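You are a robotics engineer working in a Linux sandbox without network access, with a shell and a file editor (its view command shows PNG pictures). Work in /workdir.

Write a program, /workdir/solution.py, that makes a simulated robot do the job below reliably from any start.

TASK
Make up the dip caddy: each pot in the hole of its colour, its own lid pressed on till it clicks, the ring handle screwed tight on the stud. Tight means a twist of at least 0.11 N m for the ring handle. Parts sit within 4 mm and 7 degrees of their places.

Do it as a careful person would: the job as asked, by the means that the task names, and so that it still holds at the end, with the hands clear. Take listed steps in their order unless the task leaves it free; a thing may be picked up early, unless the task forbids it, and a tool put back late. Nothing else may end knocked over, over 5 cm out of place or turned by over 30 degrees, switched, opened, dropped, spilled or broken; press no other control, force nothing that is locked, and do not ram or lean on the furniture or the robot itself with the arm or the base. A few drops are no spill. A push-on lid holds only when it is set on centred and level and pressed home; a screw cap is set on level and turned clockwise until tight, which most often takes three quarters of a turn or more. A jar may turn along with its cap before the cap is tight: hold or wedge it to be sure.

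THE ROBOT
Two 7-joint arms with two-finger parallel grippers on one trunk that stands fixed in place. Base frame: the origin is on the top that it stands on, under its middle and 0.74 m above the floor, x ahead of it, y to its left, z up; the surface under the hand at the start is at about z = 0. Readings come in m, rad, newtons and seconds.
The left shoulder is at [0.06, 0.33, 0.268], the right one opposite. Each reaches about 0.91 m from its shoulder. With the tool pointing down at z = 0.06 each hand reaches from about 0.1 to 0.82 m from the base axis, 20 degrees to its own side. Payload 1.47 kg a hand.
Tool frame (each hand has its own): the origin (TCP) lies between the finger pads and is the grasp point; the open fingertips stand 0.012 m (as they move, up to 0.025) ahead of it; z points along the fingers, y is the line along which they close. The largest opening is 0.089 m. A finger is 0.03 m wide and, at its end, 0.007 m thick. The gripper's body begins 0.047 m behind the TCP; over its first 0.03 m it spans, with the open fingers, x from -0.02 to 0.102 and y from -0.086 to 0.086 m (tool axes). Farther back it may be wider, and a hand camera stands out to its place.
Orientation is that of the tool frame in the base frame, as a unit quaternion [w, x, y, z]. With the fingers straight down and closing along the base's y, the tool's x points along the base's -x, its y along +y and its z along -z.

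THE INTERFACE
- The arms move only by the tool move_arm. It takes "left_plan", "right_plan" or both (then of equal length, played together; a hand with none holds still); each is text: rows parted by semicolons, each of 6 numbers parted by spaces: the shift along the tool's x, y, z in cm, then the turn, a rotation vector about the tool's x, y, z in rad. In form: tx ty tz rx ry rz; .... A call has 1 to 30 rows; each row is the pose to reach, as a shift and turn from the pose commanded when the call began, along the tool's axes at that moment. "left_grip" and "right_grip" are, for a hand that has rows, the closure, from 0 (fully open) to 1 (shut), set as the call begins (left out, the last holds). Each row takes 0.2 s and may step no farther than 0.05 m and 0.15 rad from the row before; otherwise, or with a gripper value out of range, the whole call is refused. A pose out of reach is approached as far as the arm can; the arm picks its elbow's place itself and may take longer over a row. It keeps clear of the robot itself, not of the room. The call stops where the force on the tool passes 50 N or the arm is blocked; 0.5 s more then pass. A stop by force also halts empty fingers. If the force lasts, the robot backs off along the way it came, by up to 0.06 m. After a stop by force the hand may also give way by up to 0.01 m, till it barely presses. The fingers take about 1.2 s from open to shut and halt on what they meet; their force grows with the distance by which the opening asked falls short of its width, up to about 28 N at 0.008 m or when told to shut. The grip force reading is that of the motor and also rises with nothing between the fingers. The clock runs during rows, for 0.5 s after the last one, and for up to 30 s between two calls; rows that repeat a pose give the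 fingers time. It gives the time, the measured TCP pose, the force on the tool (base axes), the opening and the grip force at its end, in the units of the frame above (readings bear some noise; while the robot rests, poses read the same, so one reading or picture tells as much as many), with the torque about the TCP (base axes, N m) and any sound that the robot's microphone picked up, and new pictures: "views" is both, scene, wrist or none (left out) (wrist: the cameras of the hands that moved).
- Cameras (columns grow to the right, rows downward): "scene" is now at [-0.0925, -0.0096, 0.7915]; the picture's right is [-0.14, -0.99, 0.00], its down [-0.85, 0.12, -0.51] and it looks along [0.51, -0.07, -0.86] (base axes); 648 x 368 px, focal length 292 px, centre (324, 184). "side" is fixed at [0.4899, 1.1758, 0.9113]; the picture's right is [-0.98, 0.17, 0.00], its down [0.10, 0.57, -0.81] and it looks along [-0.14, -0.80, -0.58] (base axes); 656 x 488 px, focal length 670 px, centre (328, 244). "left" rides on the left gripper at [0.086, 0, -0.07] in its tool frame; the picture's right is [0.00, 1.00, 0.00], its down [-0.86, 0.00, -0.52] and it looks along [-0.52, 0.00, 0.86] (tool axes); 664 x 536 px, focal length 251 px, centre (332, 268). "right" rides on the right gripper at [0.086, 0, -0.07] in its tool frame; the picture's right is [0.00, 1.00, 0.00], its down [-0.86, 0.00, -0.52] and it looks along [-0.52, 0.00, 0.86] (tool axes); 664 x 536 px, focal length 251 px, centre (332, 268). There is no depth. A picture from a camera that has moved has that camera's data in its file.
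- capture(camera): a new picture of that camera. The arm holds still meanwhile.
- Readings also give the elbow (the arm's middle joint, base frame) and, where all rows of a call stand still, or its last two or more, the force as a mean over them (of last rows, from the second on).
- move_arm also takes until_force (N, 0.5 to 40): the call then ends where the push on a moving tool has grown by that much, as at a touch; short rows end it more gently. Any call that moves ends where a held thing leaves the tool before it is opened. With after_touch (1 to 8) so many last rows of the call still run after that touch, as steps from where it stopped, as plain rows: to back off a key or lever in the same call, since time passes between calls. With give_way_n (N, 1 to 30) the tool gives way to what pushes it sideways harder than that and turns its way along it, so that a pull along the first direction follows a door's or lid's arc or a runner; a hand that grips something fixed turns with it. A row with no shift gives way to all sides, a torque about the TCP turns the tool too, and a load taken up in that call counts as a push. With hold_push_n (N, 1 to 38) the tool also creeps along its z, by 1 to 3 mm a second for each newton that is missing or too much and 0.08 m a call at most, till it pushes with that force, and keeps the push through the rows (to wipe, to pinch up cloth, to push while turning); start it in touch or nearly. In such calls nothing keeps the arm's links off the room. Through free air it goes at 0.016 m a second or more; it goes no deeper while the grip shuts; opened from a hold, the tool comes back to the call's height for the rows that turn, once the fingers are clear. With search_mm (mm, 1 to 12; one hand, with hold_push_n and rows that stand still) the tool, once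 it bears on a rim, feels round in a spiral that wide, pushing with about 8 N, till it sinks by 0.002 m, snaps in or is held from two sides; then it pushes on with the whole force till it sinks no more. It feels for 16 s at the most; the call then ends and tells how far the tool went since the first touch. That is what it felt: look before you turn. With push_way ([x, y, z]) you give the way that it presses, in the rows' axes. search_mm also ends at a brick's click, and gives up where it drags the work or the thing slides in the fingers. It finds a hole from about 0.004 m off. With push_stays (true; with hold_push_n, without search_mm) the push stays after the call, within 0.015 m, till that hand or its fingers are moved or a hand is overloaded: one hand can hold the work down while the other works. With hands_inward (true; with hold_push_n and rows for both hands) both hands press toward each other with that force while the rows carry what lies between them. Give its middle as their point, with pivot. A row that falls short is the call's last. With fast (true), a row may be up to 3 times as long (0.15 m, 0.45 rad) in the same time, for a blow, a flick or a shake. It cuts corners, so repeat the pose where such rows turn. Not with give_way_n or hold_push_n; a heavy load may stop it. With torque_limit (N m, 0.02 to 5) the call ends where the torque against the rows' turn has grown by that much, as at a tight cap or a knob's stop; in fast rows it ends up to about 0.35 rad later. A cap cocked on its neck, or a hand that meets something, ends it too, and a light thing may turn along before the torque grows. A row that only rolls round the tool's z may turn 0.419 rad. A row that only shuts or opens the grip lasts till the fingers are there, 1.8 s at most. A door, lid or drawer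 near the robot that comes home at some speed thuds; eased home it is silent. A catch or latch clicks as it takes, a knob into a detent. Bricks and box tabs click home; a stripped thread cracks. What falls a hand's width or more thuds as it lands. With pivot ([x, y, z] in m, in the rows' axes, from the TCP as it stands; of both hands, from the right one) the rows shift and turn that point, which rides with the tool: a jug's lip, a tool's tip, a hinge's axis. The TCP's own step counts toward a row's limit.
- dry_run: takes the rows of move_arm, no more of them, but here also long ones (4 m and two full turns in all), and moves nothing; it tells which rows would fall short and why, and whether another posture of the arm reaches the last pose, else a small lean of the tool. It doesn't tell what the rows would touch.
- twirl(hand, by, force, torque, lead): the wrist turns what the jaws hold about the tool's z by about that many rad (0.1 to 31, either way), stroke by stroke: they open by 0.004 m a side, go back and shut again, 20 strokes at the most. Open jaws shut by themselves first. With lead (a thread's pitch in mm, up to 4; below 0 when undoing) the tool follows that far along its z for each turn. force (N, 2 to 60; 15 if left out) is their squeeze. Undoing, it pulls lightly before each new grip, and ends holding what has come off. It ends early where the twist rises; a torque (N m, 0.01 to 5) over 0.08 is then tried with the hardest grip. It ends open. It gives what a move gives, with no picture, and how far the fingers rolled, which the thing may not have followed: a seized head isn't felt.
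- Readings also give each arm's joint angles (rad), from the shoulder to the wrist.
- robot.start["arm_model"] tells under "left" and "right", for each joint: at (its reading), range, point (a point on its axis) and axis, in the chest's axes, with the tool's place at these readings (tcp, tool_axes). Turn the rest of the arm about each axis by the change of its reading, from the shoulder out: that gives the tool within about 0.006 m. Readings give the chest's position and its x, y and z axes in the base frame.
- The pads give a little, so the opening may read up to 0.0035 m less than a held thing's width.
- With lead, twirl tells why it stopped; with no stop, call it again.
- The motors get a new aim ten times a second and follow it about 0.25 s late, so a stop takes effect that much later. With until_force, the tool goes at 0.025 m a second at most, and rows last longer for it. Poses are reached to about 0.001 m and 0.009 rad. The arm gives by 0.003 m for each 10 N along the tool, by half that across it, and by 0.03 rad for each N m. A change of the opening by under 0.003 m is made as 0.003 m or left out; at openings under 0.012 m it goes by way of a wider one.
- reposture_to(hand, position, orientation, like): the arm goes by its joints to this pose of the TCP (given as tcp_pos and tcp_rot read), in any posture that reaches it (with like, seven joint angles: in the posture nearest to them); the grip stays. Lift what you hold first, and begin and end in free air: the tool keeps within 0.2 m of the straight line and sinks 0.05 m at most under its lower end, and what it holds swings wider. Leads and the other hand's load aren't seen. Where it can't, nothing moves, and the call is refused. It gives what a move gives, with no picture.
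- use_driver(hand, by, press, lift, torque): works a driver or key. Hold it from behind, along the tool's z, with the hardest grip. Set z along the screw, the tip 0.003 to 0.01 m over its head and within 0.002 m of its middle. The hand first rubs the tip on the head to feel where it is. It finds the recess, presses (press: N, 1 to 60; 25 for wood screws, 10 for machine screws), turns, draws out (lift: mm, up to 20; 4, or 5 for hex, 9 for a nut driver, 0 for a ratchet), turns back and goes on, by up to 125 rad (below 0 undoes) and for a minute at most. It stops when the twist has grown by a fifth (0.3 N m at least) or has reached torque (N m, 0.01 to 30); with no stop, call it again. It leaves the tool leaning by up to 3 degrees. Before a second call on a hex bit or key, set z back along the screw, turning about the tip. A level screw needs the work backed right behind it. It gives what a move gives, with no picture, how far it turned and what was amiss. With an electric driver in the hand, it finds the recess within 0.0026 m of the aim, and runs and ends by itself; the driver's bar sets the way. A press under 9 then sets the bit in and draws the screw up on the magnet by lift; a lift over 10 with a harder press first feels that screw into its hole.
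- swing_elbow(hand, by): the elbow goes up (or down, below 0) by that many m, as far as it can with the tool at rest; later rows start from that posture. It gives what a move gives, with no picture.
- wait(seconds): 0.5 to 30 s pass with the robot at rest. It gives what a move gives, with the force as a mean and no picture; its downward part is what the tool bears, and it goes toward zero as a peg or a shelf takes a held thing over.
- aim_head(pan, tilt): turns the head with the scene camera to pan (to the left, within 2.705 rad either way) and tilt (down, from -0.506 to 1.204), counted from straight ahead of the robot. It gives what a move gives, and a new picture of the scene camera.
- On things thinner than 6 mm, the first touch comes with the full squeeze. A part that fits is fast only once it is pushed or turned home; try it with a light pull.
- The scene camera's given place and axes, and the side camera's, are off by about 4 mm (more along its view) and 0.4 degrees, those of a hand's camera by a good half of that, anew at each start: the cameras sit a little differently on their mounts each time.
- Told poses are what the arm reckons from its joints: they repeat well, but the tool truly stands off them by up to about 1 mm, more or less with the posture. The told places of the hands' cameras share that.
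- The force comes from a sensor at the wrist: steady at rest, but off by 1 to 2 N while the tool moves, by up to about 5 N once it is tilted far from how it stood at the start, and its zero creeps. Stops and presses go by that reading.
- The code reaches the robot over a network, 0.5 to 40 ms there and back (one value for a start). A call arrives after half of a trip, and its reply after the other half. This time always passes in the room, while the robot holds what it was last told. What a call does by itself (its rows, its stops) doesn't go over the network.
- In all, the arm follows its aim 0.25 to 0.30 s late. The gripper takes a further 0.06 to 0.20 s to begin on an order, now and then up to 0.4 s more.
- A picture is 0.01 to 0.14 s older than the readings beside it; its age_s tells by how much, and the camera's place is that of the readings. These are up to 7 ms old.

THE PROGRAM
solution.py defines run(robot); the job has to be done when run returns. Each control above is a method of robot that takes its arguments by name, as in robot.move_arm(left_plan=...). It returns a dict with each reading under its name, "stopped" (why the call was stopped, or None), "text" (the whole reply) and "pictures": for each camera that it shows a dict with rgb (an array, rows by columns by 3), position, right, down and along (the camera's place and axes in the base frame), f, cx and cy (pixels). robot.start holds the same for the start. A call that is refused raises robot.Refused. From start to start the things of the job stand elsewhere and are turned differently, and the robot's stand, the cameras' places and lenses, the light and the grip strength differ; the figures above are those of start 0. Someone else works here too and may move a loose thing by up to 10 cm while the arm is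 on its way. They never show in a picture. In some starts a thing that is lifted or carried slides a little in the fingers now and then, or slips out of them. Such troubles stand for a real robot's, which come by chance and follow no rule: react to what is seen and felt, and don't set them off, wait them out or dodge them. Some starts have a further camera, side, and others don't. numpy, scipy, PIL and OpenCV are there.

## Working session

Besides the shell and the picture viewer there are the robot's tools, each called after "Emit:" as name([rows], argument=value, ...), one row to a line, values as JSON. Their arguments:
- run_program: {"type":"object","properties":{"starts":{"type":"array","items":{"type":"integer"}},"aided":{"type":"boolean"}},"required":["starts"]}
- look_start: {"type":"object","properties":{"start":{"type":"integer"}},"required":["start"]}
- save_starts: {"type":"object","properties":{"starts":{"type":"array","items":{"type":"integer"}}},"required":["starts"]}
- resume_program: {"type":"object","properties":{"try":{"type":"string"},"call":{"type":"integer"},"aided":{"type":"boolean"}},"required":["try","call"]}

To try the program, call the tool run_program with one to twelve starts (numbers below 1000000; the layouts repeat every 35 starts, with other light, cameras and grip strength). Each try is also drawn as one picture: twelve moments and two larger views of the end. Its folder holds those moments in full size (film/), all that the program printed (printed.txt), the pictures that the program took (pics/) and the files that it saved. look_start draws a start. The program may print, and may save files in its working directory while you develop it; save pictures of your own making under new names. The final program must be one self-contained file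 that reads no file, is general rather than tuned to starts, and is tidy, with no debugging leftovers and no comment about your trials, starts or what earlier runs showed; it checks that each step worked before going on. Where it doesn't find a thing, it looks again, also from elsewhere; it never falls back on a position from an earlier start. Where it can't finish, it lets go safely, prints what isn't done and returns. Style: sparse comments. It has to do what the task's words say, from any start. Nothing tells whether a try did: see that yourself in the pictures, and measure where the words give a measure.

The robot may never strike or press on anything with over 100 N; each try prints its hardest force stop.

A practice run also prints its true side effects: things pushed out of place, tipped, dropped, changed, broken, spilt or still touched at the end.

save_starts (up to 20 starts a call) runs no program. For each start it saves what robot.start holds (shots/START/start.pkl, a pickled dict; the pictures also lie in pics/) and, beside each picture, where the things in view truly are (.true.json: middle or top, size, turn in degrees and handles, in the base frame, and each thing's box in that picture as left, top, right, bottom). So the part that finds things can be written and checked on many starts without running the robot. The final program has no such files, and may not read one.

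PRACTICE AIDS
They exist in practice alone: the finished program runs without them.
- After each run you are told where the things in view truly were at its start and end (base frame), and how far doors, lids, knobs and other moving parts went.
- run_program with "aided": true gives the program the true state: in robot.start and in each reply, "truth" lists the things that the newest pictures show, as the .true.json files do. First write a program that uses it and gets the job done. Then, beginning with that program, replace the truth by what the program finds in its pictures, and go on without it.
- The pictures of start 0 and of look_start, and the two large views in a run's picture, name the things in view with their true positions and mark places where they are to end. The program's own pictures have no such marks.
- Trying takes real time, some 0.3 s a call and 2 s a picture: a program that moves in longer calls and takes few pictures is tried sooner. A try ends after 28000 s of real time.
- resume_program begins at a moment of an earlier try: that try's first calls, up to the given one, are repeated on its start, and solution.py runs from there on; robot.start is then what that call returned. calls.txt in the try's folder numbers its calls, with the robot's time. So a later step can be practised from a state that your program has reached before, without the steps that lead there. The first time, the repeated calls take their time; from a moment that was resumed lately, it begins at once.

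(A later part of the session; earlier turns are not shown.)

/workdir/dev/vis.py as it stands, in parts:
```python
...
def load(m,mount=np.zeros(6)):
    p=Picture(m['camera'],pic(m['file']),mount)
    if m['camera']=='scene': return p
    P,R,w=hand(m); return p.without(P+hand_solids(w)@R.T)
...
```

```bash
cd /workdir && cat dev/src/d_job.py
```

```text
# Openings of the fingers, m: before the grip, on the thing, and as asked for in the grip.
OPENINGS = {"pot": (0.063, 0.048, 0.0445), "lid": (0.070, 0.055, 0.048),
            "shaft": (0.046, 0.008, 0.0), "ring": (0.04, 0.006, 0.0)}
# How much too high a part may come to rest and still be in its seat.
SEATED = {"pot": 0.005, "lid": 0.0028, "handle": 0.004}
PRESS_OPENING, PRESS_LIMIT = 0.016, 42.0
THREAD_PITCH, THREAD_ANGLE, TIGHT, RING_FREE = 0.00125, 6 * np.pi, 0.25, 0.066


@dataclass
class Grasp:
    arm: Arm
    state: np.ndarray
    put_pitch: float
    hold: str


class Job:
    def __init__(self, robot):
        self.link = Link(robot)
        self.scene = Scene()
        self.arms = [Arm(name, self.link, self.scene) for name in SHOULDERS]
        self.eyes = Eyes(self.link, self.scene)
        self.viewpoints = itertools.cycle([(0.27, 0.0, 0.0), (0.42, 0.4, 0.4), (0.34, -0.25, -0.4)])
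        self.worker, self.screwed = None, 0.0

    # Looking

    def use(self, arm):
        self.worker = arm
        for other in self.arms:
            if other is not arm:
                other.park()

    def survey(self):
        """Pictures of the whole table from both hands and the head, each time from other places."""
        reach, turn, pan = next(self.viewpoints)
        pictures = []
        for arm in self.arms:
            self.use(arm)
            for bearing in (-0.9, 0.0, 0.9, 1.8):
                if arm.go(arm.from_polar([reach, arm.side * (bearing + turn), 0.36, 0, 0.2])):
                    pictures.append(self.eyes.look(arm))
            arm.park()
        return pictures + [self.eyes.look_down(pan)]

    def view_caddy(self, arm):
        """Close pictures of the caddy from three sides."""
        self.use(arm)
        pictures = []
        for twist, height in ((-1.6, 0.15), (0.0, 0.11), (1.6, 0.17), (-0.8, 0.22), (0.8, 0.22)):
            heading = arm.bearing(self.scene.caddy) + arm.side * twist
            polar = arm.to_polar(np.r_[self.scene.caddy[:2] - 0.04 * unit(heading)[:2], height, heading, 0])
            polar[0] = np.clip(polar[0], 0.26, 0.62)
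            goal = arm.from_polar(polar)
            if len(pictures) < 3 and arm.clearance(goal) > 0.015 and arm.go(goal):
                pictures.append(self.eyes.look(arm))
        return pictures

    def get_bearings(self):
        """Finds the caddy, sets the cameras right by it, and then finds the parts."""
        for arm in self.arms:
            arm.slide(raised(arm.state, max(0.33 - arm.position[2], 0)))
        pictures = self.survey()
        self.eyes.locate_caddy(pictures)
        self.eyes.locate_leaflet(pictures)
        for arm in self.arms[::-1]:
            pictures = self.view_caddy(arm) + pictures
            self.eyes.calibrate(arm.name, pictures)
        self.eyes.calibrate("scene", pictures)
        self.eyes.locate_leaflet(pictures)
        self.eyes.read_collars(pictures)
        self.eyes.take_stock(pictures)

    def watch_caddy(self, arm):
        """A close picture over the caddy. If the caddy seems gone, the arm makes way for the head to seek it."""
        picture, here = self.eyes.look(arm), arm.state
        if not self.eyes.check_caddy(picture):
            arm.park()
            if self.eyes.follow_caddy(self.eyes.look_down(0.0)) or not arm.go(here):
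                raise Moved("the caddy is not where it was")
        return picture

    def search(self, part):
        if part.foot is None:
            pictures = self.survey()
            self.eyes.follow_caddy(pictures[-1])
            self.eyes.take_stock(pictures)
        if part.foot is None:
            raise Trouble(f"{part} is nowhere to be seen")

    # Choosing how to take and put things

    def grasps(self, part, stand_up=False):
        if part.kind != "handle":
            point = part.foot + UP * (0.022 if part.kind == "pot" else 0.0015)
            return [Grasp(arm, pinch_state(point, OPENINGS[part.kind][1], heading, pitch), pitch, part.kind)
                    for arm in self.arms for heading in arm.headings(point) for pitch in PITCHES]
        if not part.lying:
            return [Grasp(arm, np.r_[part.foot + HANDLE_H * UP, heading, 0], 0.0, "ring")
                    for arm in self.arms for heading in arm.headings(part.foot, 180, part.yaw)]
        point = part.foot + 0.049 * part.axis - 0.0075 * UP
        if stand_up:
            return [Grasp(arm, pinch_state(point, 0.008, heading, pitch), pitch - np.pi / 2 - HANDLE_DROOP, "shaft")
                    for arm in self.arms for heading in arm.headings(point, 360, part.yaw + np.pi)
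                    for pitch in np.radians([48, 55])]
        return [Grasp(arm, pinch_state(point, 0.008, heading, pitch), pitch, "shaft")
                for arm in self.arms for heading in arm.headings(point, 180, part.yaw) for pitch in PITCHES]

    @staticmethod
    def rated(arm, state, margin, **hand):
        """The cost of a state: awkward for the arm, leaning or close to other things."""
        strain = arm.strain(state) + arm.strain(raised(state, HOVER))
        if np.isinf(strain):
            return np.inf
        room = arm.clearance([state, raised(state, HOVER / 2), raised(state, HOVER)], **hand)
        return strain / 2 + 60 * max(0.012 - room, 0) if room >= margin else np.inf

    def puts(self, arm, part, targets, in_tool, pitch, spin, width):
        """States that set a held part on one of the targets (foot, yaw or None), each with its cost."""
        options = []
        for rank, (target, yaw) in enumerate(targets):
            step = 20 if yaw is None else 360 if part.lying else 180
            for heading in arm.headings(target, step, (yaw or 0) + spin):
                state = state_for(target, in_tool, heading, pitch)
                cost = self.rated(arm, state, 0.001, width=width, skip=(part, self.scene.pots.get(part.colour)),
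                                  load=np.zeros((0, 4)))
                if np.isfinite(cost):
                    options.append((cost + 0.1 * rank, state, target))
        return sorted(options, key=lambda option: option[0])

    def free_spots(self, near, goal, room):
        """Bare places on the table, handy for the arm that works best at goal and close to near."""
        worker = min(self.arms, key=lambda arm: arm.strain(np.r_[goal[:2], 0.1, arm.bearing(goal), 0]))
        grid = np.mgrid[0.12:0.6:0.02, -0.5:0.51:0.02].reshape(2, -1).T + (0, self.scene.caddy[1])
        spots = np.c_[grid, np.zeros(len(grid))]
        gap = np.minimum(self.scene.gap(spots - UP), self.scene.furniture_gap(spots) - 0.02)
        reaches = np.array([np.hypot(*(grid - shoulder[:2]).T) for shoulder in (*SHOULDERS.values(), np.zeros(2))])
        reach = np.hypot(*(grid - worker.shoulder[:2]).T)
        cost = (np.hypot(*(grid - near[:2]).T) + np.hypot(*(grid - goal[:2]).T)
                + 10 * (np.maximum(room - gap, 0) + np.maximum(0.27 - reaches.min(0), 0) + np.maximum(reach - 0.52, 0)))
        chosen = []
        for index in np.argsort(cost):
            if gap[index] > room - 0.025 and 0.22 < reach[index] < 0.64 and len(chosen) < 8 \
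                    and all(np.linalg.norm(spots[index] - other) > 0.08 for other in chosen):
                chosen.append(spots[index])
        return chosen

    # Taking and putting

    def pick(self, part, targets, stand_up=False):
        """Takes a part in a way that lets it be put on one of the targets; gives the arm, or None."""
        options, put_costs = [], {}
        for grasp in self.grasps(part, stand_up):
            arm, width = grasp.arm, OPENINGS[grasp.hold][0]
            cost = self.rated(arm, grasp.state, 0.003, width=width, skip=(part,))
            cost += 2.5 * max(abs(grasp.state[4]), abs(grasp.put_pitch))
            spin = np.pi * (part.lying and np.cos(grasp.state[3] - part.yaw) < 0)
            key = arm, grasp.state[4], spin
            if np.isfinite(cost) and key not in put_costs:
                in_tool = (part.foot - grasp.state[:3]) @ frame(grasp.state)
                put_costs[key] = self.puts(arm, part, targets, in_tool, grasp.put_pitch, spin, width)
            if np.isfinite(cost) and put_costs[key]:
                options.append((cost + put_costs[key][0][0] + 0.15 * arm.parked, grasp, put_costs[key]))
        options.sort(key=lambda option: option[0])
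        for arm in dict.fromkeys(grasp.arm for _, grasp, _ in options):
            self.use(arm)
            for _, grasp, puts in [option for option in options if option[1].arm is arm][:60]:
                if self.approach(part, grasp, puts):
                    self.grab(part, grasp)
                    return arm
        return None

    def approach(self, part, grasp, puts):
        """Goes over a grasp, provided that the part can be carried from there to one of the puts."""
        arm, opening = grasp.arm, OPENINGS[grasp.hold][0]
        puts = [put for _, put, _ in puts if tuple(np.round(put, 3)) not in arm.hopeless]
        hover, spheres = raised(grasp.state, HOVER), part.spheres()
        down = between(hover, grasp.state, 0.01)
        path = arm.plan(hover, then=[down], width=opening) if puts else None
        if path is None:
            return False
        load = np.c_[(spheres[:, :3] - grasp.state[:3]) @ frame(grasp.state), spheres[:, 3]]
        if all(arm.plan(self.over(put), then=[between(self.over(put), put, 0.01)], start=hover,
                        after=[path, down, hover[None]], width=opening, skip=(part,), load=load) is None
               for put in puts[:10:2]):
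            return False
        if abs(arm.width - opening) > 0.003:
            arm.grip(opening)
        return arm.go(hover, path=path)

    def grab(self, part, grasp):
        """Looks at the part from above the grasp, goes down, shuts the fingers and lifts it."""
        arm, (_, size, squeeze) = grasp.arm, OPENINGS[grasp.hold]
        before, yaw = part.foot, part.yaw
        if not self.eyes.find(part, self.eyes.look(arm)):
            arm.failures.append(grasp.state)
            raise Moved(f"{part} is not below the hand")
        spin = wrap(part.yaw - yaw)
        if np.linalg.norm(part.foot - before) > 0.01 or abs(spin) > 0.3:
            raise Moved(f"{part} is not where it was")
        state = np.r_[part.foot[:2] + turned(grasp.state[:2] - before[:2], spin),
                      grasp.state[2] + part.foot[2] - before[2], grasp.state[3] + spin, grasp.state[4]]
        fits = arm.clearance(state, skip=(part,)) > 0.0015 and not (arm.lower(state, 4.0) and arm.misses(state, 0.002))
        if not fits or abs(arm.grip(squeeze) - size) > 0.0025:
            arm.failures.append(state)
            arm.grip(OPENINGS[grasp.hold][0])
            raise Moved(f"the fingers did not {'shut on' if fits else 'get round'} {part}")
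        arm.take(part, grasp.put_pitch)
        arm.slide(raised(state, HOVER))

    @staticmethod
    def over(put):
        return raised(put, 0.05)

    def carry(self, arm, targets):
        """Brings the load over one of the targets, and tells which."""
        part = arm.load
        puts = self.puts(arm, part, targets, arm.load_foot, arm.load_pitch, arm.load_spin, arm.width + 0.014)
        puts.sort(key=lambda put: put[0] + 0.1 * abs(arm.to_polar(put[1])[3] - arm.to_polar(arm.state)[3]))
        for _, put, target in puts[:40]:
            if arm.go(self.over(put), then=[between(self.over(put), put, 0.01)]):
                return target
        raise Trouble(f"no way to carry {part} to its place")

    def settle(self, arm, target, through=None):
        """Sets the load into its seat at target(); where it lands too high, tries again a little to the side."""
        self.carry(arm, [(target(), through and through())])
        self.watch_caddy(arm)
        part, state = arm.load, state_for(target(), arm.load_foot, arm.state[3], arm.load_pitch)
        if part.kind == "handle":
            self.pass_lids(arm, state)
        for hop in (np.zeros(3), *0.003 * unit(state[3] + np.radians([0, 180, 60, 240, 120, 300]))):
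            touched = arm.lower(shifted(state, hop - 0.006 * UP), 3.0)
            self.trace(f"{part.kind} down", arm, arm.position[2] - state[2])
            if not touched:
                break
            if arm.position[2] < state[2] + SEATED[part.kind]:
                return
            arm.slide(raised(arm.state, 0.004))
        arm.slide(self.over(state))
        raise Trouble(f"{part} does not go into its place")

    @staticmethod
    def pass_lids(arm, seat):
        """The knob barely fits between the middle lids, so it goes down beside the stud and then slides over it."""
        over = raised(seat, STUD_TOP - KNOB_RESTING + 0.0045)
        for entry in (shifted(over, side * 0.022 * unit(seat[3])) for side in (1, -1)):
            down = between(arm.state, entry, 0.01)
            if not arm.rehearse(down) and not arm.lower(entry, 3.0):
                arm.follow(between(arm.state, over, 0.002))
                return

    def let_go(self, arm, opening, rise=HOVER):
        part = arm.load
        part.foot = arm.position + arm.axes @ arm.load_foot
        arm.forget_load()
        arm.grip(opening)
        arm.slide(raised(arm.state, rise))

    def set_on_table(self, arm, targets):
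        part = arm.load
        spot = self.carry(arm, targets)
        self.eyes.look(arm)
        heading = arm.state[3]
        state = state_for(spot, arm.load_foot, heading, arm.load_pitch)
        if not arm.lower(raised(state, -0.012), 2.5) or arm.position[2] > state[2] + 0.014:
            raise Trouble(f"{part} did not come down on the table")
        if part.kind != "handle":
            self.let_go(arm, arm.width + 0.014)
        elif part.lying:
            part.yaw = heading - arm.load_spin
            self.let_go(arm, 0.03)
        else:
            part.yaw = heading + np.pi / 2
            self.let_go(arm, 0.075, 0.11)
        part.foot[2] = spot[2]

    def fetch(self, part, target, through=None):
        """Takes a part for a place on the caddy, by way of the table where no arm can do it at once."""
        for _ in range(8):
            try:
                self.withdraw()
                self.search(part)
                if part.lying:
                    self.stand_up(part)
                    continue
                # What comes off the caddy may be askew, and is levelled on the table first.
                arm = not self.scene.on_caddy(part.foot) and self.pick(part, [(target(), through and through())])
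                if arm:
                    return arm
                spots = [(spot, None) for spot in self.free_spots(part.foot, target(), 0.075)]
                arm = self.pick(part, spots)
                if arm is None:
                    raise Trouble(f"no hand can take {part}")
                self.set_on_table(arm, spots)
            except (Moved, Blocked) as trouble:
                self.note(trouble)
        raise Trouble(f"{part} could not be taken")

    def stand_up(self, handle):
        """Stands the lying handle on its knob, after laying it somewhere better if need be."""
        spots = self.free_spots(handle.foot, self.scene.caddy, 0.08)
        targets = [(spot, None) for spot in spots]
        arm = self.pick(handle, targets, stand_up=True)
        if arm:
            handle.lying = False
            return self.set_on_table(arm, targets)
        options = []
        for spot, yaw in itertools.product(self.free_spots(handle.foot, self.scene.caddy, 0.09), np.radians(range(0, 360, 30))):
            laid = Part("handle", foot=spot - 0.06 * unit(yaw) + KNOB_R * UP, yaw=yaw, lying=True)
            cost = min(self.rated(grasp.arm, grasp.state, 0.012, width=0.03, skip=(handle,))
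                       for grasp in self.grasps(laid, stand_up=True))
            if np.isfinite(cost):
                options.append((cost + np.linalg.norm(spot - handle.foot), laid.foot, yaw))
        targets = [option[1:] for option in sorted(options, key=lambda option: option[0])[:12]]
        arm = self.pick(handle, targets)
        if arm is None:
            raise Trouble(f"no hand can take {handle}")
        self.set_on_table(arm, targets)

    # The three kinds of step

    def seat_pot(self, pot):
        def target():
            # The middle pots go a little outward, to leave the knob room between their lids.
            local = self.scene.holes[pot.colour]
            return to_world(self.scene.caddy, local * (1.025 if local[1] == 0 else 1), HOLE_FLOOR)

        self.search(pot)
        if self.scene.in_place(pot):
            pot.done = True
            return
        arm = self.fetch(pot, target)
        self.settle(arm, target)
        self.let_go(arm, 0.06, 0.05)
        pot.foot[2] = HOLE_FLOOR
        pot.done = self.eyes.find(pot, self.watch_caddy(arm)) and self.scene.in_place(pot)
        if not pot.done:
            raise Trouble(f"{pot} does not sit in its hole")

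    def close_pot(self, lid):
        pot = self.scene.pots[lid.colour]

        def target():
            return np.r_[pot.foot[:2], LID_RESTING]

        heard = len(self.link.sounds)
        arm = self.fetch(lid, target)
        self.settle(arm, target)
        self.let_go(arm, 0.068, 0.04)
        lid.foot[2] = LID_RESTING
        self.press(lid, heard)

    def press(self, lid, heard):
        top = lid.foot + LID_H * UP
        options = []
        for arm in self.arms:
            for heading, pitch in itertools.product(arm.headings(top, through=arm.state[3]), PITCHES[:5]):
                state = pinch_state(top, PRESS_OPENING, heading, pitch)
                cost = self.rated(arm, state, 0.003, width=PRESS_OPENING, skip=(lid, self.scene.pots[lid.colour]))
                options.append((cost + 3 * abs(pitch) + 0.5 * arm.parked + 0.3 * min(abs(heading - arm.state[3]), 1),
                                arm, state))
        for cost, arm, state in sorted(options, key=lambda option: option[0])[:40]:
            self.use(arm)
            above = raised(state, 0.035)
            if np.isfinite(cost) and arm.go(above, then=[between(above, raised(state, -0.004), 0.01)]):
                break
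        else:
            raise Trouble(f"no hand can press {lid}")
        if not (self.eyes.find(lid, self.watch_caddy(arm)) and self.scene.in_place(lid)):
            raise Trouble(f"{lid} is not on its pot")
        arm.grip(PRESS_OPENING)
        state = pinch_state(np.r_[lid.foot[:2], LID_RESTING + LID_H], PRESS_OPENING, *state[3:])
        rest = arm.read("force")
        arm.lower(raised(state, -0.006), 4.0)
        self.trace("press touch", arm, arm.position[2] - state[2])
        if arm.position[2] > state[2] + SEATED["lid"]:
            raise Trouble(f"{lid} lies askew on its pot")
        pushed = np.zeros(3)
        for _ in range(16):
            force = arm.read("force") - rest
            if self.snapped(heard) or force[2] > PRESS_LIMIT - 3:
                break
            step = np.r_[0.00015 * force[:2], -min(0.0025, (PRESS_LIMIT - force[2]) * 0.0004)]
            pushed += step
            if arm.nudge(step):
                pushed[:] = 0
                break
        self.trace("pressed", arm, arm.position[2] - state[2])
        lid.done = self.snapped(heard)
        lid.foot[2] = LID_HOME if lid.done else LID_RESTING
        arm.nudge(0.001 * UP - pushed)
        arm.slide(raised(state, 0.035))
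        if not lid.done:
            raise Trouble(f"{lid} did not click")

    def snapped(self, since):
        return any("snap" in sound or "click" in sound for sound in self.link.sounds[since:])

    def mount_handle(self, handle):
        def target():
            return np.r_[self.scene.caddy[:2], KNOB_RESTING]

        def lengthwise():
            return self.scene.caddy[2] + np.pi / 2

        if self.scene.in_place(handle):
            arm = self.worker
            if not any(arm.go(raised(grasp.state, HOVER)) for grasp in self.grasps(handle) if grasp.arm is arm):
                raise Trouble(f"no way back to {handle}")
        else:
            arm = self.fetch(handle, target, lengthwise)
            self.eyes.look(arm)
            self.settle(arm, target, lengthwise)
            arm.forget_load()
            handle.foot, handle.yaw, self.screwed = target(), arm.state[3], 0.0
        try:
            self.screw(arm, handle)
        finally:
            arm.grip(RING_FREE)
            arm.slide(raised(arm.state, 0.05))

    def screw(self, arm, handle):
        if not any(self.half_turn(arm, handle, 1) for _ in range(9)):
            self.screwed = min(self.screwed, THREAD_ANGLE)
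            raise Trouble(f"{handle} turns without getting tight")
        if self.screwed < THREAD_ANGLE / 2:
            for _ in range(int(self.screwed / np.pi) + 2):
                self.half_turn(arm, handle, -1)
            self.screwed = 0.0
            raise Trouble(f"{handle} jammed on the thread and was undone")
        for _ in range(40):
            arm.twist(0.012, rest=1)
            handle.yaw = arm.state[3]
            self.trace("tighten", arm, arm.read("moment")[2])
            if arm.read("moment")[2] > TIGHT:
                handle.done = True
                return
        raise Trouble(f"{handle} does not get tight")

    def half_turn(self, arm, handle, way):
        """Takes the ring anew, centred over the stud, and turns it clockwise (way 1) or back; tells if it resisted."""
        top = handle.foot + UP * (HANDLE_H - THREAD_PITCH * np.clip(self.screwed, 0, THREAD_ANGLE) / (2 * np.pi))
        end = arm.bearing(top) - way * np.pi / 2
        start = end + way * ((way * (handle.yaw - end) - 0.4) % np.pi + 0.4)
        arm.grip(RING_FREE)
        arm.slide(np.r_[top, arm.state[3], 0])
        arm.twist(arm.state[3] - start, step=0.35)
        arm.slide(np.r_[top, start, 0])
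        if abs(arm.grip(0) - OPENINGS["ring"][1]) > 0.0025:
            handle.foot = None if self.screwed < 1 else handle.foot
            raise Moved(f"the fingers did not shut on {handle}")
        stopped = arm.twist(start - end, hold_push_n=4, torque_limit=0.12 if way > 0 else 2 * TIGHT)
        handle.yaw = arm.state[3]
        self.screwed += start - handle.yaw
        self.trace(f"stroke {self.screwed:.2f} {stopped}", arm, arm.position[2] - top[2])
        if stopped and "torque" not in stopped:
            raise Blocked(f"the {arm.name} hand could not turn: {stopped}")
        return bool(stopped)

    # The whole job

    def note(self, trouble):
        print(f"{self.link.readings['clock']:.0f} s: {trouble}")

    def trace(self, *what):
        pass

    def withdraw(self, afresh=False):
        """Sets down what a hand still holds and lifts the hands clear."""
        for arm in sorted(self.arms, key=lambda arm: arm.parked):
            if arm.load is not None:
                self.set_on_table(arm, [(spot, None) for spot in self.free_spots(arm.position, self.scene.caddy, 0.06)])
            if arm.position[2] < 0.085:
                arm.slide(raised(arm.state, 0.1 - arm.position[2]))
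            if afresh or arm.read("joint angles")[5] < 0:
                arm.reset()

    def attempt(self, step, *parts):
        """Tries a step twice at most, and tells whether it worked."""
        for again in (False, True):
            try:
                self.withdraw(afresh=again)
                step(*parts)
                return True
            except Trouble as trouble:
                self.note(trouble)
        return False

    def work_through(self, step, parts):
        for part in parts * 3:
            if not part.done:
                self.attempt(step, part)

    def run(self):
        scene = self.scene
        if self.attempt(self.get_bearings) or self.attempt(self.get_bearings):
            self.work_through(self.seat_pot, list(scene.pots.values()))
            self.work_through(self.close_pot, [scene.lids[pot.colour] for pot in scene.pots.values() if pot.done])
            self.work_through(self.mount_handle, [scene.handle])
        for arm in self.arms:
            self.attempt(arm.park)
        left = [str(part) for part in scene.parts if not part.done]
        print("Not done: " + ", ".join(left) if left else "The caddy is made up.")


def run(robot):
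    Job(robot).run()
```

```bash
cd /workdir && cat dev/src/y_debug.py dev/src/z_log.py dev/build.py dev/vis.py dev/sum.sh; ls runs | tail -30; ls runs/028_start114 runs/028_start114/pics; cat runs/028_start114/printed.txt
```

```text
import time as _t
_T0 = _t.time()
def dbg(*a):
    with open("log.txt", "a") as f: print(*a, file=f)
def _trace(self, what, arm, v):
    dbg(f"   {self.link.readings['clock']:.0f} {what} {v:.4f} F {arm.read('force')} M {arm.read('moment')}")
Job.trace = _trace
def _note(self, trouble):
    dbg(f"TROUBLE {self.link.readings['clock']:.0f} s: {trouble}")
Job.note = _note
_grab = Job.grab
def _grab2(self, part, grasp):
    ok = _grab(self, part, grasp)
    p = grasp.arm.to_polar(grasp.state)
    dbg(f"{self.link.readings['clock']:.0f} took {part} {grasp.arm.name} r {p[0]:.2f} twist {np.degrees(p[3]):.0f} pitch {np.degrees(p[4]):.0f} w {grasp.arm.width} dry {Arm.dry} real {_t.time() - _T0:.0f}")
    return ok
Job.grab = _grab2
Arm.dry = 0
_reh = Arm.rehearse
def _rehearse(self, *paths):
    Arm.dry += 1
    o = _reh(self, *paths)
    if o:
        p = self.to_polar(paths[-1][-1])
        open("dry.txt", "a").write(f"{self.link.readings['clock']:.0f} {self.name} r {p[0]:.2f} b {np.degrees(p[1]):.0f} z {p[2]:.2f} tw {np.degrees(p[3]):.0f} p {np.degrees(p[4]):.0f} {o[29:]}\n")
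    return o
Arm.rehearse = _rehearse
_call = Link.call
def _call2(self, control, **a):
    try: r = _call(self, control, **a)
    except Trouble as t:
        dbg("   REFUSED", t, str(a)[:300]); raise
    for n in ("left", "right"):
        if f"{n}_plan" in a or a.get("hand") == n: open("moves.txt", "a").write(f"{r['clock']:.1f} {n} rows {a.get(n + '_plan', '').count(';') + 1} tcp {r[n + '_tcp_pos']} q {r[n + '_joint angles']} elbow {r[n + '_elbow']} F {r[n + '_force']} w {r[n + '_width']} {r['stopped'] or ''}\n")
    if r.get("heard") and r["heard"] != "snap" or (r.get("stopped") and "asked" not in r["stopped"]): dbg("   !!", self.readings["clock"], control, r.get("heard"), r.get("stopped"))
    return r
Link.call = _call2
_travel = Arm.travel
def _travel2(self, path, retrace=True):
    try: _travel(self, path, retrace)
    except Blocked as b:
        p = self.to_polar(path[-1]); dbg(f"   BLOCKED {self.link.readings['clock']:.0f} {b} goal r {p[0]:.2f} b {np.degrees(p[1]):.0f} z {p[2]:.2f} tw {np.degrees(p[3]):.0f} p {np.degrees(p[4]):.0f}"); raise
Arm.travel = _travel2
_feel = Arm.feel_load
def _feel2(self):
    if self.load and self.width < self.width_asked + 0.001:
        dbg("   LOST", self.load, self.position.round(3), self.width)
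    _feel(self)
Arm.feel_load = _feel2


import json, inspect
NAMES = dict(zip(COLOURS, "garlic hot herb almond gravy mustard".split()))
TRUTH = {}
def true_name(part):
    return "ring handle" if part.kind == "handle" else f"{part.colour} dip lid" if part.kind == "lid" else f"{NAMES[part.colour]} dip pot"
def true_foot(part):
    t = TRUTH.get(true_name(part))
    if t is None: return None
    c = np.array(t["centre"], float)
    if part.kind != "handle":
        return c - UP * part.height / 2
    if t["tilt"] > 45:
        ax = unit(np.radians(t["yaw"] - 90)) * np.cos(HANDLE_DROOP) - UP * np.sin(HANDLE_DROOP)
        return c - 0.063 * ax + UP * (0.0158 - 0.0177)
    return c - 0.063 * UP
def _err(part, foot):
    f = true_foot(part)
    return "" if f is None or foot is None else f"err {((foot - f) * 1e3).round(1)} tilt {TRUTH[true_name(part)]['tilt']}"
_call3 = Link.call
def _call4(self, control, **a):
    r = _call3(self, control, **a)
    if control == "capture":
        seen = {t["name"]: t for t in r.get("truth") or []}
        TRUTH.update(seen)
        st = inspect.stack()
        names = [f.function for f in st]
        part = next((f.frame.f_locals[k] for f in st for k in ("part", "pot", "lid", "handle") if isinstance(f.frame.f_locals.get(k), Part)), None)
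        arm = next((f.frame.f_locals["arm"] for f in st if "arm" in f.frame.f_locals), None) if a["camera"] != "scene" else None
        with open("meta.jsonl", "a") as f:
            f.write(json.dumps(dict(camera=a["camera"], tag=next(n for n in names if hasattr(Job, n) and n != "call").replace("view_caddy", "calibrate").replace("watch_caddy", "aim"), part=str(arm.load if arm and arm.load else part), held=bool(arm and arm.load), truth=TRUTH, seen=list(seen),
                readings={k: v for k, v in self.readings.items() if k.startswith(("left_", "right_", "clock"))})) + "\n")
    return r
Link.call = _call4
_look = Eyes.look
def _look2(self, arm):
    before = arm.load and arm.load_foot
    p = _look(self, arm)
    if arm.load: dbg(f"   load {arm.load} moved {((arm.load_foot - before) * 1e3).round(1)}", _err(arm.load, arm.position + arm.axes @ arm.load_foot))
    return p
Eyes.look = _look2
_find = Eyes.find
def _find2(self, part, picture):
    before = part.foot
    ok = _find(self, part, picture)
    dbg(f"   find {part} {ok}", part.foot.round(4) if ok else "", f"moved {((part.foot - before) * 1e3).round(1)}" if ok and before is not None else "", _err(part, part.foot) if ok else "")
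    return ok
Eyes.find = _find2
_stock = Eyes.take_stock
def _stock2(self, pictures):
    _stock(self, pictures)
    dbg(f"STOCK {self.link.readings['clock']:.0f} pics {len(pictures)} caddy {self.scene.caddy.round(4)} leaflet {None if self.scene.leaflet is None else self.scene.leaflet.round(3)} missing {[str(p) for p in self.scene.parts if p.foot is None]}")
    for p in self.scene.parts: dbg("     ", p, None if p.foot is None else p.foot.round(4), _err(p, p.foot))
    dbg("      holes", {k: tuple(map(float, v)) for k, v in self.scene.holes.items()}, "mounts", {k: (v * 1e3).round(1).tolist() for k, v in self.mounts.items()})
Eyes.take_stock = _stock2
_check = Eyes.check_caddy
def _check2(self, picture):
    a = self.anchor
    ok = _check(self, picture)
    if not ok: dbg("   WARN caddy gone?")
    if a is not self.anchor: dbg("   WARN anchor moved", ((self.anchor - a) * 1e3).round(1))
    t = TRUTH.get("black dip caddy")
    dbg("   caddy", ((self.scene.caddy - self.anchor) * 1e3).round(1), "" if t is None else f"err {((self.scene.caddy[:2] - t['centre'][:2]) * 1e3).round(1)}")
    return ok
Eyes.check_caddy = _check2
import pickle, os
_attempt = Job.attempt
def _attempt2(self, step, *parts):
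    if parts:
        r, self.link.robot = self.link.robot, None
        v, self.viewpoints = self.viewpoints, None
        self.link.readings.pop("pictures", None)
        os.makedirs("states", exist_ok=True)
        def flat(o): return {k: x for k, x in vars(o).items() if k not in ("link", "scene")}
        sc = self.scene
        pickle.dump(dict(parts=[vars(p) for p in sc.parts], scene={k: getattr(sc, k) for k in ("caddy", "holes", "leaflet")}, eyes=flat(self.eyes),
                         arms=[{k: x for k, x in flat(a).items() if k != "load"} for a in self.arms]),
                    open(f"states/{self.link.readings['clock']:06.1f}_{parts[0].colour}_{parts[0].kind}.pkl", "wb"))
        self.link.robot, self.viewpoints = r, v
    return _attempt(self, step, *parts)
Job.attempt = _attempt2
def restored(robot, file):
    job, s = Job(robot), pickle.load(open(file, "rb"))
    for p, v in zip(job.scene.parts, s["parts"]): vars(p).update(v)
    vars(job.scene).update(s["scene"]); vars(job.eyes).update(s["eyes"])
    for a, v in zip(job.arms, s["arms"]): vars(a).update(v)
    return job
import sys,re
mode=sys.argv[1]
parts={'log':['a_scene','b_vision','c_motion','d_job','y_debug','z_log'],'final':['a_scene','b_vision','c_motion','d_job']}[mode]
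src=''.join(open(f'/workdir/dev/src/{p}.py').read() for p in parts)
if mode=='final':
    src=re.sub(r'(?m)^ *self\.trace\(f?".*\n','',src).replace('    def trace(self, *what):\n        pass\n\n','')
if len(sys.argv)>2: src+=open(sys.argv[2]).read()
open('/workdir/solution.py','w').write(src); compile(src,'solution.py','exec'); print(mode,len(src.splitlines()),'lines')
import sys,warnings; sys.path.insert(0,'/workdir/dev')
from data import *
for _p in ('a_scene','b_vision','c_motion'): exec(compile(open(f'/workdir/dev/src/{_p}.py').read(),_p,'exec'))
def tpose(m):
    t=m['truth']['black dip caddy']; return np.r_[t['centre'][:2],np.radians(t['yaw']+90)]
def hand(m):
    c=m['camera']; r=m['readings']; return np.array(r[c+'_tcp_pos']),Rot.from_quat(np.roll(r[c+'_tcp_rot'],-1)).as_matrix(),r[c+'_width']
def show(p,outs=(),scale=1):
    im=cv2.resize((np.nan_to_num(p.rgb,nan=.2)*170).clip(0,255).astype(np.uint8),None,fx=scale,fy=scale,interpolation=cv2.INTER_CUBIC)[...,::-1].copy()
    for o in outs:
        for u in p.project(o[:,:3]):
            if abs(u).max()<3000: cv2.circle(im,(int((u[0]+.5)*scale*8-4),int((u[1]+.5)*scale*8-4)),6,(255,0,255),-1,cv2.LINE_AA,3)
    return im
def load(m,mount=np.zeros(6)):
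    p=Picture(m['camera'],pic(m['file']),mount)
    if m['camera']=='scene': return p
    P,R,w=hand(m); return p.without(P+hand_solids(w)@R.T)
def tfoot(m,name=None):
    part=name or m['part']; t=m['truth'][tn(part)]; k=part.split()[-1]; c=np.array(t['centre'],float)
    if k!='handle': return c-UP*(POT_H if k=='pot' else LID_H)/2
    if t['tilt']>45:
        ax=unit(np.radians(t['yaw']-90))*np.cos(HANDLE_DROOP)-UP*np.sin(HANDLE_DROOP); return c-.063*ax+UP*(.0158-.0177)
    return c-.063*UP
def crop(p,outs,centre,half=45,scale=3):
    u=p.project(centre); im=cv2.copyMakeBorder(show(p,outs,scale),600,600,600,600,0); x,y=(u*scale).clip(-300,2300).astype(int)+600; h=half*scale
    return cv2.resize(im[y-h:y+h,x-h:x+h],(2*h,2*h))
def sheet(ims,cols,out='/workdir/dev/m.jpg'):
    ims=list(ims)+[ims[0]*0]*(-len(ims)%cols); cv2.imwrite(out,np.vstack([np.hstack(ims[i:i+cols]) for i in range(0,len(ims),cols)]),[cv2.IMWRITE_JPEG_QUALITY,88])
import pickle,time
np.set_printoptions(suppress=True,linewidth=160)
MOUNTS=pickle.load(open('/workdir/dev/mounts.pkl','rb'))
def cal(m): return load(m,MOUNTS.get((m['file'].split('/pics')[0],m['camera']),np.zeros(6)))
import ast
def mounts(d):
    l=[l for l in open(d+'/log.txt') if 'mounts' in l][-1]; return {k:np.array(v)/1e3 for k,v in ast.literal_eval(l.split('mounts')[1].strip()).items()}
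def at(d,clock):
    M=metas(d); m=min(M,key=lambda m:abs(m['readings']['clock']-clock)); return m,load(m,mounts(d)[m['camera']])
#!/bin/bash
# usage: sum.sh 014
for d in $(ls -d /workdir/runs/$1_* | sort -t t -k3 -n); do echo "== $(basename $d): $(tail -1 $d/printed.txt | cut -c1-150) | $(grep took $d/log.txt | tail -1 | grep -o 'dry.*')"; grep "TROUBLE\|BLOCKED\|LOST\|!!\|shifted\|WARN" $d/log.txt | cut -c1-${2:-170} | head -${3:-8}; done
020_start16
020_start18
020_start21
020_start8
021_start16
022_start8
023_start8
024_start8
025_start16
026_start16
026_start18
026_start21
026_start22
026_start25
026_start27
026_start29
026_start31
027_start31
028_start105
028_start106
028_start107
028_start108
028_start109
028_start110
028_start111
028_start112
028_start113
028_start114
028_start115
028_start116
runs/028_start114:
calls.txt
film
film.png
log.txt
meta.jsonl
moves.txt
pics
printed.txt
solution.py

runs/028_start114/pics:
000_left.json
000_left.png
000_right.json
000_right.png
000_scene.json
000_scene.png
008_left.json
008_left.png
012_left.json
012_left.png
015_left.json
015_left.png
018_left.json
018_left.png
025_right.json
025_right.png
028_right.json
028_right.png
031_right.json
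031_right.png
035_right.json
035_right.png
047_left.json
047_left.png
050_left.json
050_left.png
054_left.json
054_left.png
057_left.json
057_left.png
064_right.json
064_right.png
067_right.json
067_right.png
070_right.json
070_right.png
074_right.json
074_right.png
086_left.json
086_left.png
089_left.json
089_left.png
093_left.json
093_left.png
096_left.json
096_left.png
103_right.json
103_right.png
106_right.json
106_right.png
110_right.json
110_right.png
113_right.json
113_right.png
124_left.json
124_left.png
127_left.json
127_left.png
130_left.json
130_left.png
134_left.json
134_left.png
140_right.json
140_right.png
143_right.json
143_right.png
146_right.json
146_right.png
149_right.json
149_right.png
Not done: the white pot, the red pot, the green pot, the orange pot, the brown pot, the yellow pot, the white lid, the red lid, the green lid, the orange lid, the brown lid, the yellow lid, the ring handle
```

```bash
cd /workdir && cat runs/028_start114/log.txt | head; cat runs/028_start114/pics/000_scene.json; echo; cat start0/pics/000_scene.json; echo; cat runs/028_start113/pics/000_scene.json; ls shots | head -50; ls shots/9
```

```text
   REFUSED aim_head was refused: no such method {'pan': 0.0, 'tilt': 1.15}
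TROUBLE 35 s: aim_head was refused: no such method
   REFUSED aim_head was refused: no such method {'pan': 0.4, 'tilt': 1.15}
TROUBLE 74 s: aim_head was refused: no such method
   REFUSED aim_head was refused: no such method {'pan': -0.4, 'tilt': 1.15}
TROUBLE 111 s: aim_head was refused: no such method
   REFUSED aim_head was refused: no such method {'pan': 0.0, 'tilt': 1.15}
TROUBLE 146 s: aim_head was refused: no such method
{"position": [-1.0561, 0.2371, 1.0008], "right": [-0.3306, -0.9438, 0.0], "down": [-0.5003, 0.1753, -0.8479], "along": [0.8002, -0.2803, -0.5302], "f": 505.5, "cx": 324.0, "cy": 184.0, "age_s": 0.055}
{"position": [-0.0925, -0.0096, 0.7915], "right": [-0.1426, -0.9898, 0.0], "down": [-0.8502, 0.1225, -0.5121], "along": [0.5068, -0.073, -0.859], "f": 292.2, "cx": 324.0, "cy": 184.0, "age_s": 0.04}
{"position": [-0.0987, 0.009, 0.7855], "right": [0.1452, -0.9894, 0.0], "down": [-0.8925, -0.131, -0.4315], "along": [0.4269, 0.0627, -0.9021], "f": 305.8, "cx": 324.0, "cy": 184.0, "age_s": 0.039}0
1
10
11
12
13
14
15
16
17
18
19
2
20
21
22
23
24
25
26
27
28
29
3
30
31
32
33
34
4
5
6
7
8
9
pics
start.pkl
```

View /workdir/runs/028_start114/pics/000_scene.png

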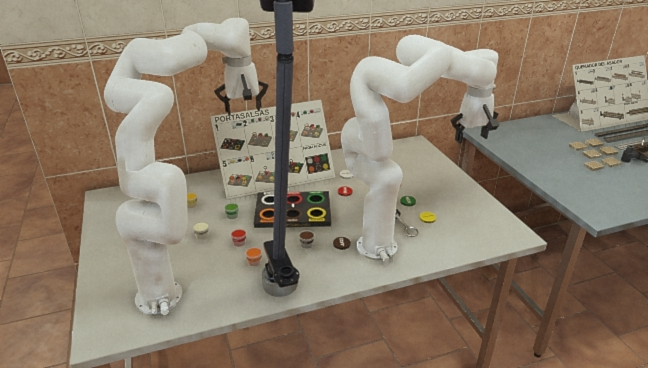

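Emit:
save_starts(starts=[114,117,118,119,120,121,122,123,124,125,126,127,128,129,130,131,132,133,134,135])

```text
shots/114: start.pkl, pics/000_scene.true.json, pics/000_right.true.json, pics/000_left.true.json
shots/117: start.pkl, pics/000_scene.true.json, pics/000_right.true.json, pics/000_left.true.json, pics/000_side.true.json
shots/118: start.pkl, pics/000_scene.true.json, pics/000_right.true.json, pics/000_left.true.json, pics/000_side.true.json
shots/119: start.pkl, pics/000_scene.true.json, pics/000_right.true.json, pics/000_left.true.json, pics/000_side.true.json
shots/120: start.pkl, pics/000_scene.true.json, pics/000_right.true.json, pics/000_left.true.json, pics/000_side.true.json
shots/121: start.pkl, pics/000_scene.true.json, pics/000_right.true.json, pics/000_left.true.json
shots/122: start.pkl, pics/000_scene.true.json, pics/000_right.true.json, pics/000_left.true.json
shots/123: start.pkl, pics/000_scene.true.json, pics/000_right.true.json, pics/000_left.true.json, pics/000_side.true.json
shots/124: start.pkl, pics/000_scene.true.json, pics/000_right.true.json, pics/000_left.true.json
shots/125: start.pkl, pics/000_scene.true.json, pics/000_right.true.json, pics/000_left.true.json
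shots/126: start.pkl, pics/000_scene.true.json, pics/000_right.true.json, pics/000_left.true.json
shots/127: start.pkl, pics/000_scene.true.json, pics/000_right.true.json, pics/000_left.true.json, pics/000_side.true.json
shots/128: start.pkl, pics/000_scene.true.json, pics/000_right.true.json, pics/000_left.true.json
shots/129: start.pkl, pics/000_scene.true.json, pics/000_right.true.json, pics/000_left.true.json
shots/130: start.pkl, pics/000_scene.true.json, pics/000_right.true.json, pics/000_left.true.json, pics/000_side.true.json
shots/131: start.pkl, pics/000_scene.true.json, pics/000_right.true.json, pics/000_left.true.json
shots/132: start.pkl, pics/000_scene.true.json, pics/000_right.true.json, pics/000_left.true.json, pics/000_side.true.json
shots/133: start.pkl, pics/000_scene.true.json, pics/000_right.true.json, pics/000_left.true.json
shots/134: start.pkl, pics/000_scene.true.json, pics/000_right.true.json, pics/000_left.true.json
shots/135: start.pkl, pics/000_scene.true.json, pics/000_right.true.json, pics/000_left.true.json
```

```bash
cd /workdir && python3 - <<'E'
import pickle,glob,os,numpy as np
ks=None
for d in sorted(glob.glob('shots/*'),key=lambda s:int(s.split('/')[1])):
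    s=pickle.load(open(d+'/start.pkl','rb'))
    p=s['pictures']['scene']
    k=set(s.keys())
    if ks is None: ks=k; print(sorted(k))
    print(d,np.round(p['position'],2),np.round(p['along'],2),p['f'],p['rgb'].shape, list(s['pictures']), k^ks, [ (c,s['pictures'][c]['f'],s['pictures'][c]['rgb'].shape[:2]) for c in ('left',)])
E
```

```text
['arm_model', 'chest axes', 'chest position', 'clock', 'head pan, tilt', 'left_elbow', 'left_force', 'left_gripper_force', 'left_joint angles', 'left_moment', 'left_tcp_pos', 'left_tcp_rot', 'left_width', 'pictures', 'right_elbow', 'right_force', 'right_gripper_force', 'right_joint angles', 'right_moment', 'right_tcp_pos', 'right_tcp_rot', 'right_width', 'stopped', 'text']
shots/0 [-0.09 -0.01  0.79] [ 0.51 -0.07 -0.86] 292.2 (368, 648, 3) ['scene', 'right', 'left', 'side'] set() [('left', 250.6, (536, 664))]
shots/1 [-0.09 -0.01  0.79] [ 0.48 -0.06 -0.88] 254.6 (368, 648, 3) ['scene', 'right', 'left'] set() [('left', 250.6, (536, 664))]
shots/2 [-0.1  -0.02  0.79] [ 0.44 -0.15 -0.89] 283.5 (368, 648, 3) ['scene', 'right', 'left', 'side'] set() [('left', 250.6, (536, 664))]
shots/3 [-0.1  -0.01  0.78] [ 0.37 -0.1  -0.92] 295.9 (368, 648, 3) ['scene', 'right', 'left'] set() [('left', 250.6, (536, 664))]
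shots/4 [-0.1  -0.01  0.78] [ 0.4  -0.09 -0.91] 253.9 (368, 648, 3) ['scene', 'right', 'left'] set() [('left', 250.6, (536, 664))]
shots/5 [-0.1  -0.    0.79] [ 0.47 -0.03 -0.88] 258.6 (368, 648, 3) ['scene', 'right', 'left', 'side'] set() [('left', 250.6, (536, 664))]
shots/6 [-0.1  -0.02  0.79] [ 0.44 -0.14 -0.89] 225.6 (368, 648, 3) ['scene', 'right', 'left', 'side'] set() [('left', 250.6, (536, 664))]
shots/7 [-0.1  -0.    0.79] [ 0.45 -0.01 -0.89] 267.4 (368, 648, 3) ['scene', 'right', 'left', 'side'] set() [('left', 250.6, (536, 664))]
shots/8 [-0.1   0.01  0.79] [ 0.44  0.09 -0.9 ] 267.2 (368, 648, 3) ['scene', 'right', 'left', 'side'] set() [('left', 250.6, (536, 664))]
shots/9 [-0.1  -0.01  0.79] [ 0.48 -0.11 -0.87] 228.3 (368, 648, 3) ['scene', 'right', 'left', 'side'] set() [('left', 250.6, (536, 664))]
shots/10 [-0.1  -0.01  0.79] [ 0.44 -0.05 -0.9 ] 301.3 (368, 648, 3) ['scene', 'right', 'left'] set() [('left', 250.6, (536, 664))]
shots/11 [-0.1  -0.01  0.79] [ 0.42 -0.06 -0.9 ] 265.0 (368, 648, 3) ['scene', 'right', 'left', 'side'] set() [('left', 250.6, (536, 664))]
shots/12 [-0.1  -0.01  0.79] [ 0.44 -0.05 -0.9 ] 286.8 (368, 648, 3) ['scene', 'right', 'left', 'side'] set() [('left', 250.6, (536, 664))]
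shots/13 [-0.1  -0.    0.78] [ 0.38 -0.02 -0.92] 302.1 (368, 648, 3) ['scene', 'right', 'left'] set() [('left', 250.6, (536, 664))]
shots/14 [-0.1   0.    0.79] [ 0.44  0.02 -0.9 ] 300.9 (368, 648, 3) ['scene', 'right', 'left'] set() [('left', 250.6, (536, 664))]
shots/15 [-0.09 -0.01  0.79] [ 0.49 -0.06 -0.87] 256.0 (368, 648, 3) ['scene', 'right', 'left', 'side'] set() [('left', 250.6, (536, 664))]
shots/16 [-0.1  -0.01  0.78] [ 0.39 -0.08 -0.92] 276.9 (368, 648, 3) ['scene', 'right', 'left'] set() [('left', 250.6, (536, 664))]
shots/17 [-0.1   0.02  0.79] [ 0.44  0.16 -0.88] 240.6 (368, 648, 3) ['scene', 'right', 'left', 'side'] set() [('left', 250.6, (536, 664))]
shots/18 [-0.1   0.01  0.79] [ 0.44  0.05 -0.9 ] 268.7 (368, 648, 3) ['scene', 'right', 'left', 'side'] set() [('left', 250.6, (536, 664))]
shots/19 [-0.1  -0.03  0.79] [ 0.42 -0.18 -0.89] 295.0 (368, 648, 3) ['scene', 'right', 'left', 'side'] set() [('left', 250.6, (536, 664))]
shots/20 [-0.1  -0.01  0.79] [ 0.43 -0.06 -0.9 ] 296.0 (368, 648, 3) ['scene', 'right', 'left', 'side'] set() [('left', 250.6, (536, 664))]
shots/21 [-0.1   0.02  0.79] [ 0.44  0.12 -0.89] 222.4 (368, 648, 3) ['scene', 'right', 'left', 'side'] set() [('left', 250.6, (536, 664))]
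shots/22 [-0.1   0.02  0.79] [ 0.41  0.18 -0.89] 261.8 (368, 648, 3) ['scene', 'right', 'left', 'side'] set() [('left', 250.6, (536, 664))]
shots/23 [-0.1  -0.01  0.78] [ 0.42 -0.09 -0.9 ] 219.4 (368, 648, 3) ['scene', 'right', 'left', 'side'] set() [('left', 250.6, (536, 664))]
shots/24 [-0.1  -0.03  0.79] [ 0.41 -0.23 -0.88] 304.7 (368, 648, 3) ['scene', 'right', 'left', 'side'] set() [('left', 250.6, (536, 664))]
shots/25 [-0.1  -0.    0.79] [ 0.43 -0.01 -0.9 ] 261.3 (368, 648, 3) ['scene', 'right', 'left', 'side'] set() [('left', 250.6, (536, 664))]
shots/26 [-0.09 -0.01  0.79] [ 0.48 -0.08 -0.88] 229.4 (368, 648, 3) ['scene', 'right', 'left'] set() [('left', 250.6, (536, 664))]
shots/27 [-0.1   0.02  0.79] [ 0.45  0.11 -0.89] 274.6 (368, 648, 3) ['scene', 'right', 'left', 'side'] set() [('left', 250.6, (536, 664))]
shots/28 [-0.1   0.02  0.79] [ 0.45  0.13 -0.88] 270.8 (368, 648, 3) ['scene', 'right', 'left'] set() [('left', 250.6, (536, 664))]
shots/29 [-0.1  -0.    0.78] [ 0.4  -0.01 -0.92] 272.6 (368, 648, 3) ['scene', 'right', 'left'] set() [('left', 250.6, (536, 664))]
shots/30 [-0.1  -0.02  0.79] [ 0.43 -0.15 -0.89] 277.6 (368, 648, 3) ['scene', 'right', 'left'] set() [('left', 250.6, (536, 664))]
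shots/31 [-0.1   0.    0.78] [ 0.4   0.03 -0.92] 256.6 (368, 648, 3) ['scene', 'right', 'left', 'side'] set() [('left', 250.6, (536, 664))]
shots/32 [-0.1  -0.02  0.79] [ 0.42 -0.17 -0.89] 288.6 (368, 648, 3) ['scene', 'right', 'left'] set() [('left', 250.6, (536, 664))]
shots/33 [-0.1  -0.03  0.79] [ 0.41 -0.2  -0.89] 275.2 (368, 648, 3) ['scene', 'right', 'left', 'side'] set() [('left', 250.6, (536, 664))]
shots/34 [-0.1   0.    0.79] [ 0.43  0.   -0.9 ] 288.9 (368, 648, 3) ['scene', 'right', 'left', 'side'] set() [('left', 250.6, (536, 664))]
shots/114 [-1.06  0.24  1.  ] [ 0.8  -0.28 -0.53] 505.5 (368, 648, 3) ['scene', 'right', 'left'] {'head pan, tilt'} [('left', 250.6, (536, 664))]
shots/117 [-0.1  -0.02  0.79] [ 0.45 -0.12 -0.89] 266.1 (368, 648, 3) ['scene', 'right', 'left', 'side'] set() [('left', 250.6, (536, 664))]
shots/118 [-0.1  -0.    0.78] [ 0.38 -0.03 -0.92] 249.7 (368, 648, 3) ['scene', 'right', 'left', 'side'] set() [('left', 250.6, (536, 664))]
shots/119 [-0.1   0.01  0.79] [ 0.42  0.07 -0.9 ] 301.2 (368, 648, 3) ['scene', 'right', 'left', 'side'] set() [('left', 250.6, (536, 664))]
shots/120 [-0.09 -0.01  0.79] [ 0.48 -0.07 -0.87] 222.0 (368, 648, 3) ['scene', 'right', 'left', 'side'] set() [('left', 250.6, (536, 664))]
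shots/121 [-0.1  -0.01  0.78] [ 0.4  -0.05 -0.92] 277.0 (368, 648, 3) ['scene', 'right', 'left'] set() [('left', 250.6, (536, 664))]
shots/122 [-0.1   0.02  0.79] [ 0.41  0.13 -0.9 ] 244.2 (368, 648, 3) ['scene', 'right', 'left'] set() [('left', 250.6, (536, 664))]
shots/123 [-0.1   0.01  0.79] [ 0.44  0.06 -0.9 ] 255.6 (368, 648, 3) ['scene', 'right', 'left', 'side'] set() [('left', 250.6, (536, 664))]
shots/124 [-0.1  -0.02  0.79] [ 0.43 -0.12 -0.89] 227.7 (368, 648, 3) ['scene', 'right', 'left'] set() [('left', 250.6, (536, 664))]
shots/125 [-0.09 -0.01  0.78] [ 0.44 -0.05 -0.9 ] 280.4 (368, 648, 3) ['scene', 'right', 'left'] set() [('left', 250.6, (536, 664))]
shots/126 [-0.1   0.01  0.79] [ 0.47  0.08 -0.88] 257.2 (368, 648, 3) ['scene', 'right', 'left'] set() [('left', 250.6, (536, 664))]
shots/127 [-0.1   0.02  0.79] [ 0.44  0.11 -0.89] 296.6 (368, 648, 3) ['scene', 'right', 'left', 'side'] set() [('left', 250.6, (536, 664))]
shots/128 [-0.1  -0.01  0.78] [ 0.41 -0.1  -0.91] 237.2 (368, 648, 3) ['scene', 'right', 'left'] set() [('left', 250.6, (536, 664))]
shots/129 [-0.11 -0.04  0.79] [ 0.42 -0.33 -0.85] 303.8 (368, 648, 3) ['scene', 'right', 'left'] set() [('left', 250.6, (536, 664))]
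shots/130 [-0.1  -0.01  0.79] [ 0.42 -0.09 -0.9 ] 227.7 (368, 648, 3) ['scene', 'right', 'left', 'side'] set() [('left', 250.6, (536, 664))]
shots/131 [-0.1  -0.02  0.79] [ 0.47 -0.14 -0.87] 290.7 (368, 648, 3) ['scene', 'right', 'left'] set() [('left', 250.6, (536, 664))]
shots/132 [-0.1   0.01  0.79] [ 0.45  0.1  -0.89] 279.1 (368, 648, 3) ['scene', 'right', 'left', 'side'] set() [('left', 250.6, (536, 664))]
shots/133 [-0.1   0.01  0.79] [ 0.46  0.07 -0.89] 298.0 (368, 648, 3) ['scene', 'right', 'left'] set() [('left', 250.6, (536, 664))]
shots/134 [-0.1   0.    0.78] [ 0.4   0.01 -0.92] 276.3 (368, 648, 3) ['scene', 'right', 'left'] set() [('left', 250.6, (536, 664))]
shots/135 [-0.1  -0.03  0.79] [ 0.4  -0.2  -0.89] 222.1 (368, 648, 3) ['scene', 'right', 'left'] set() [('left', 250.6, (536, 664))]
```

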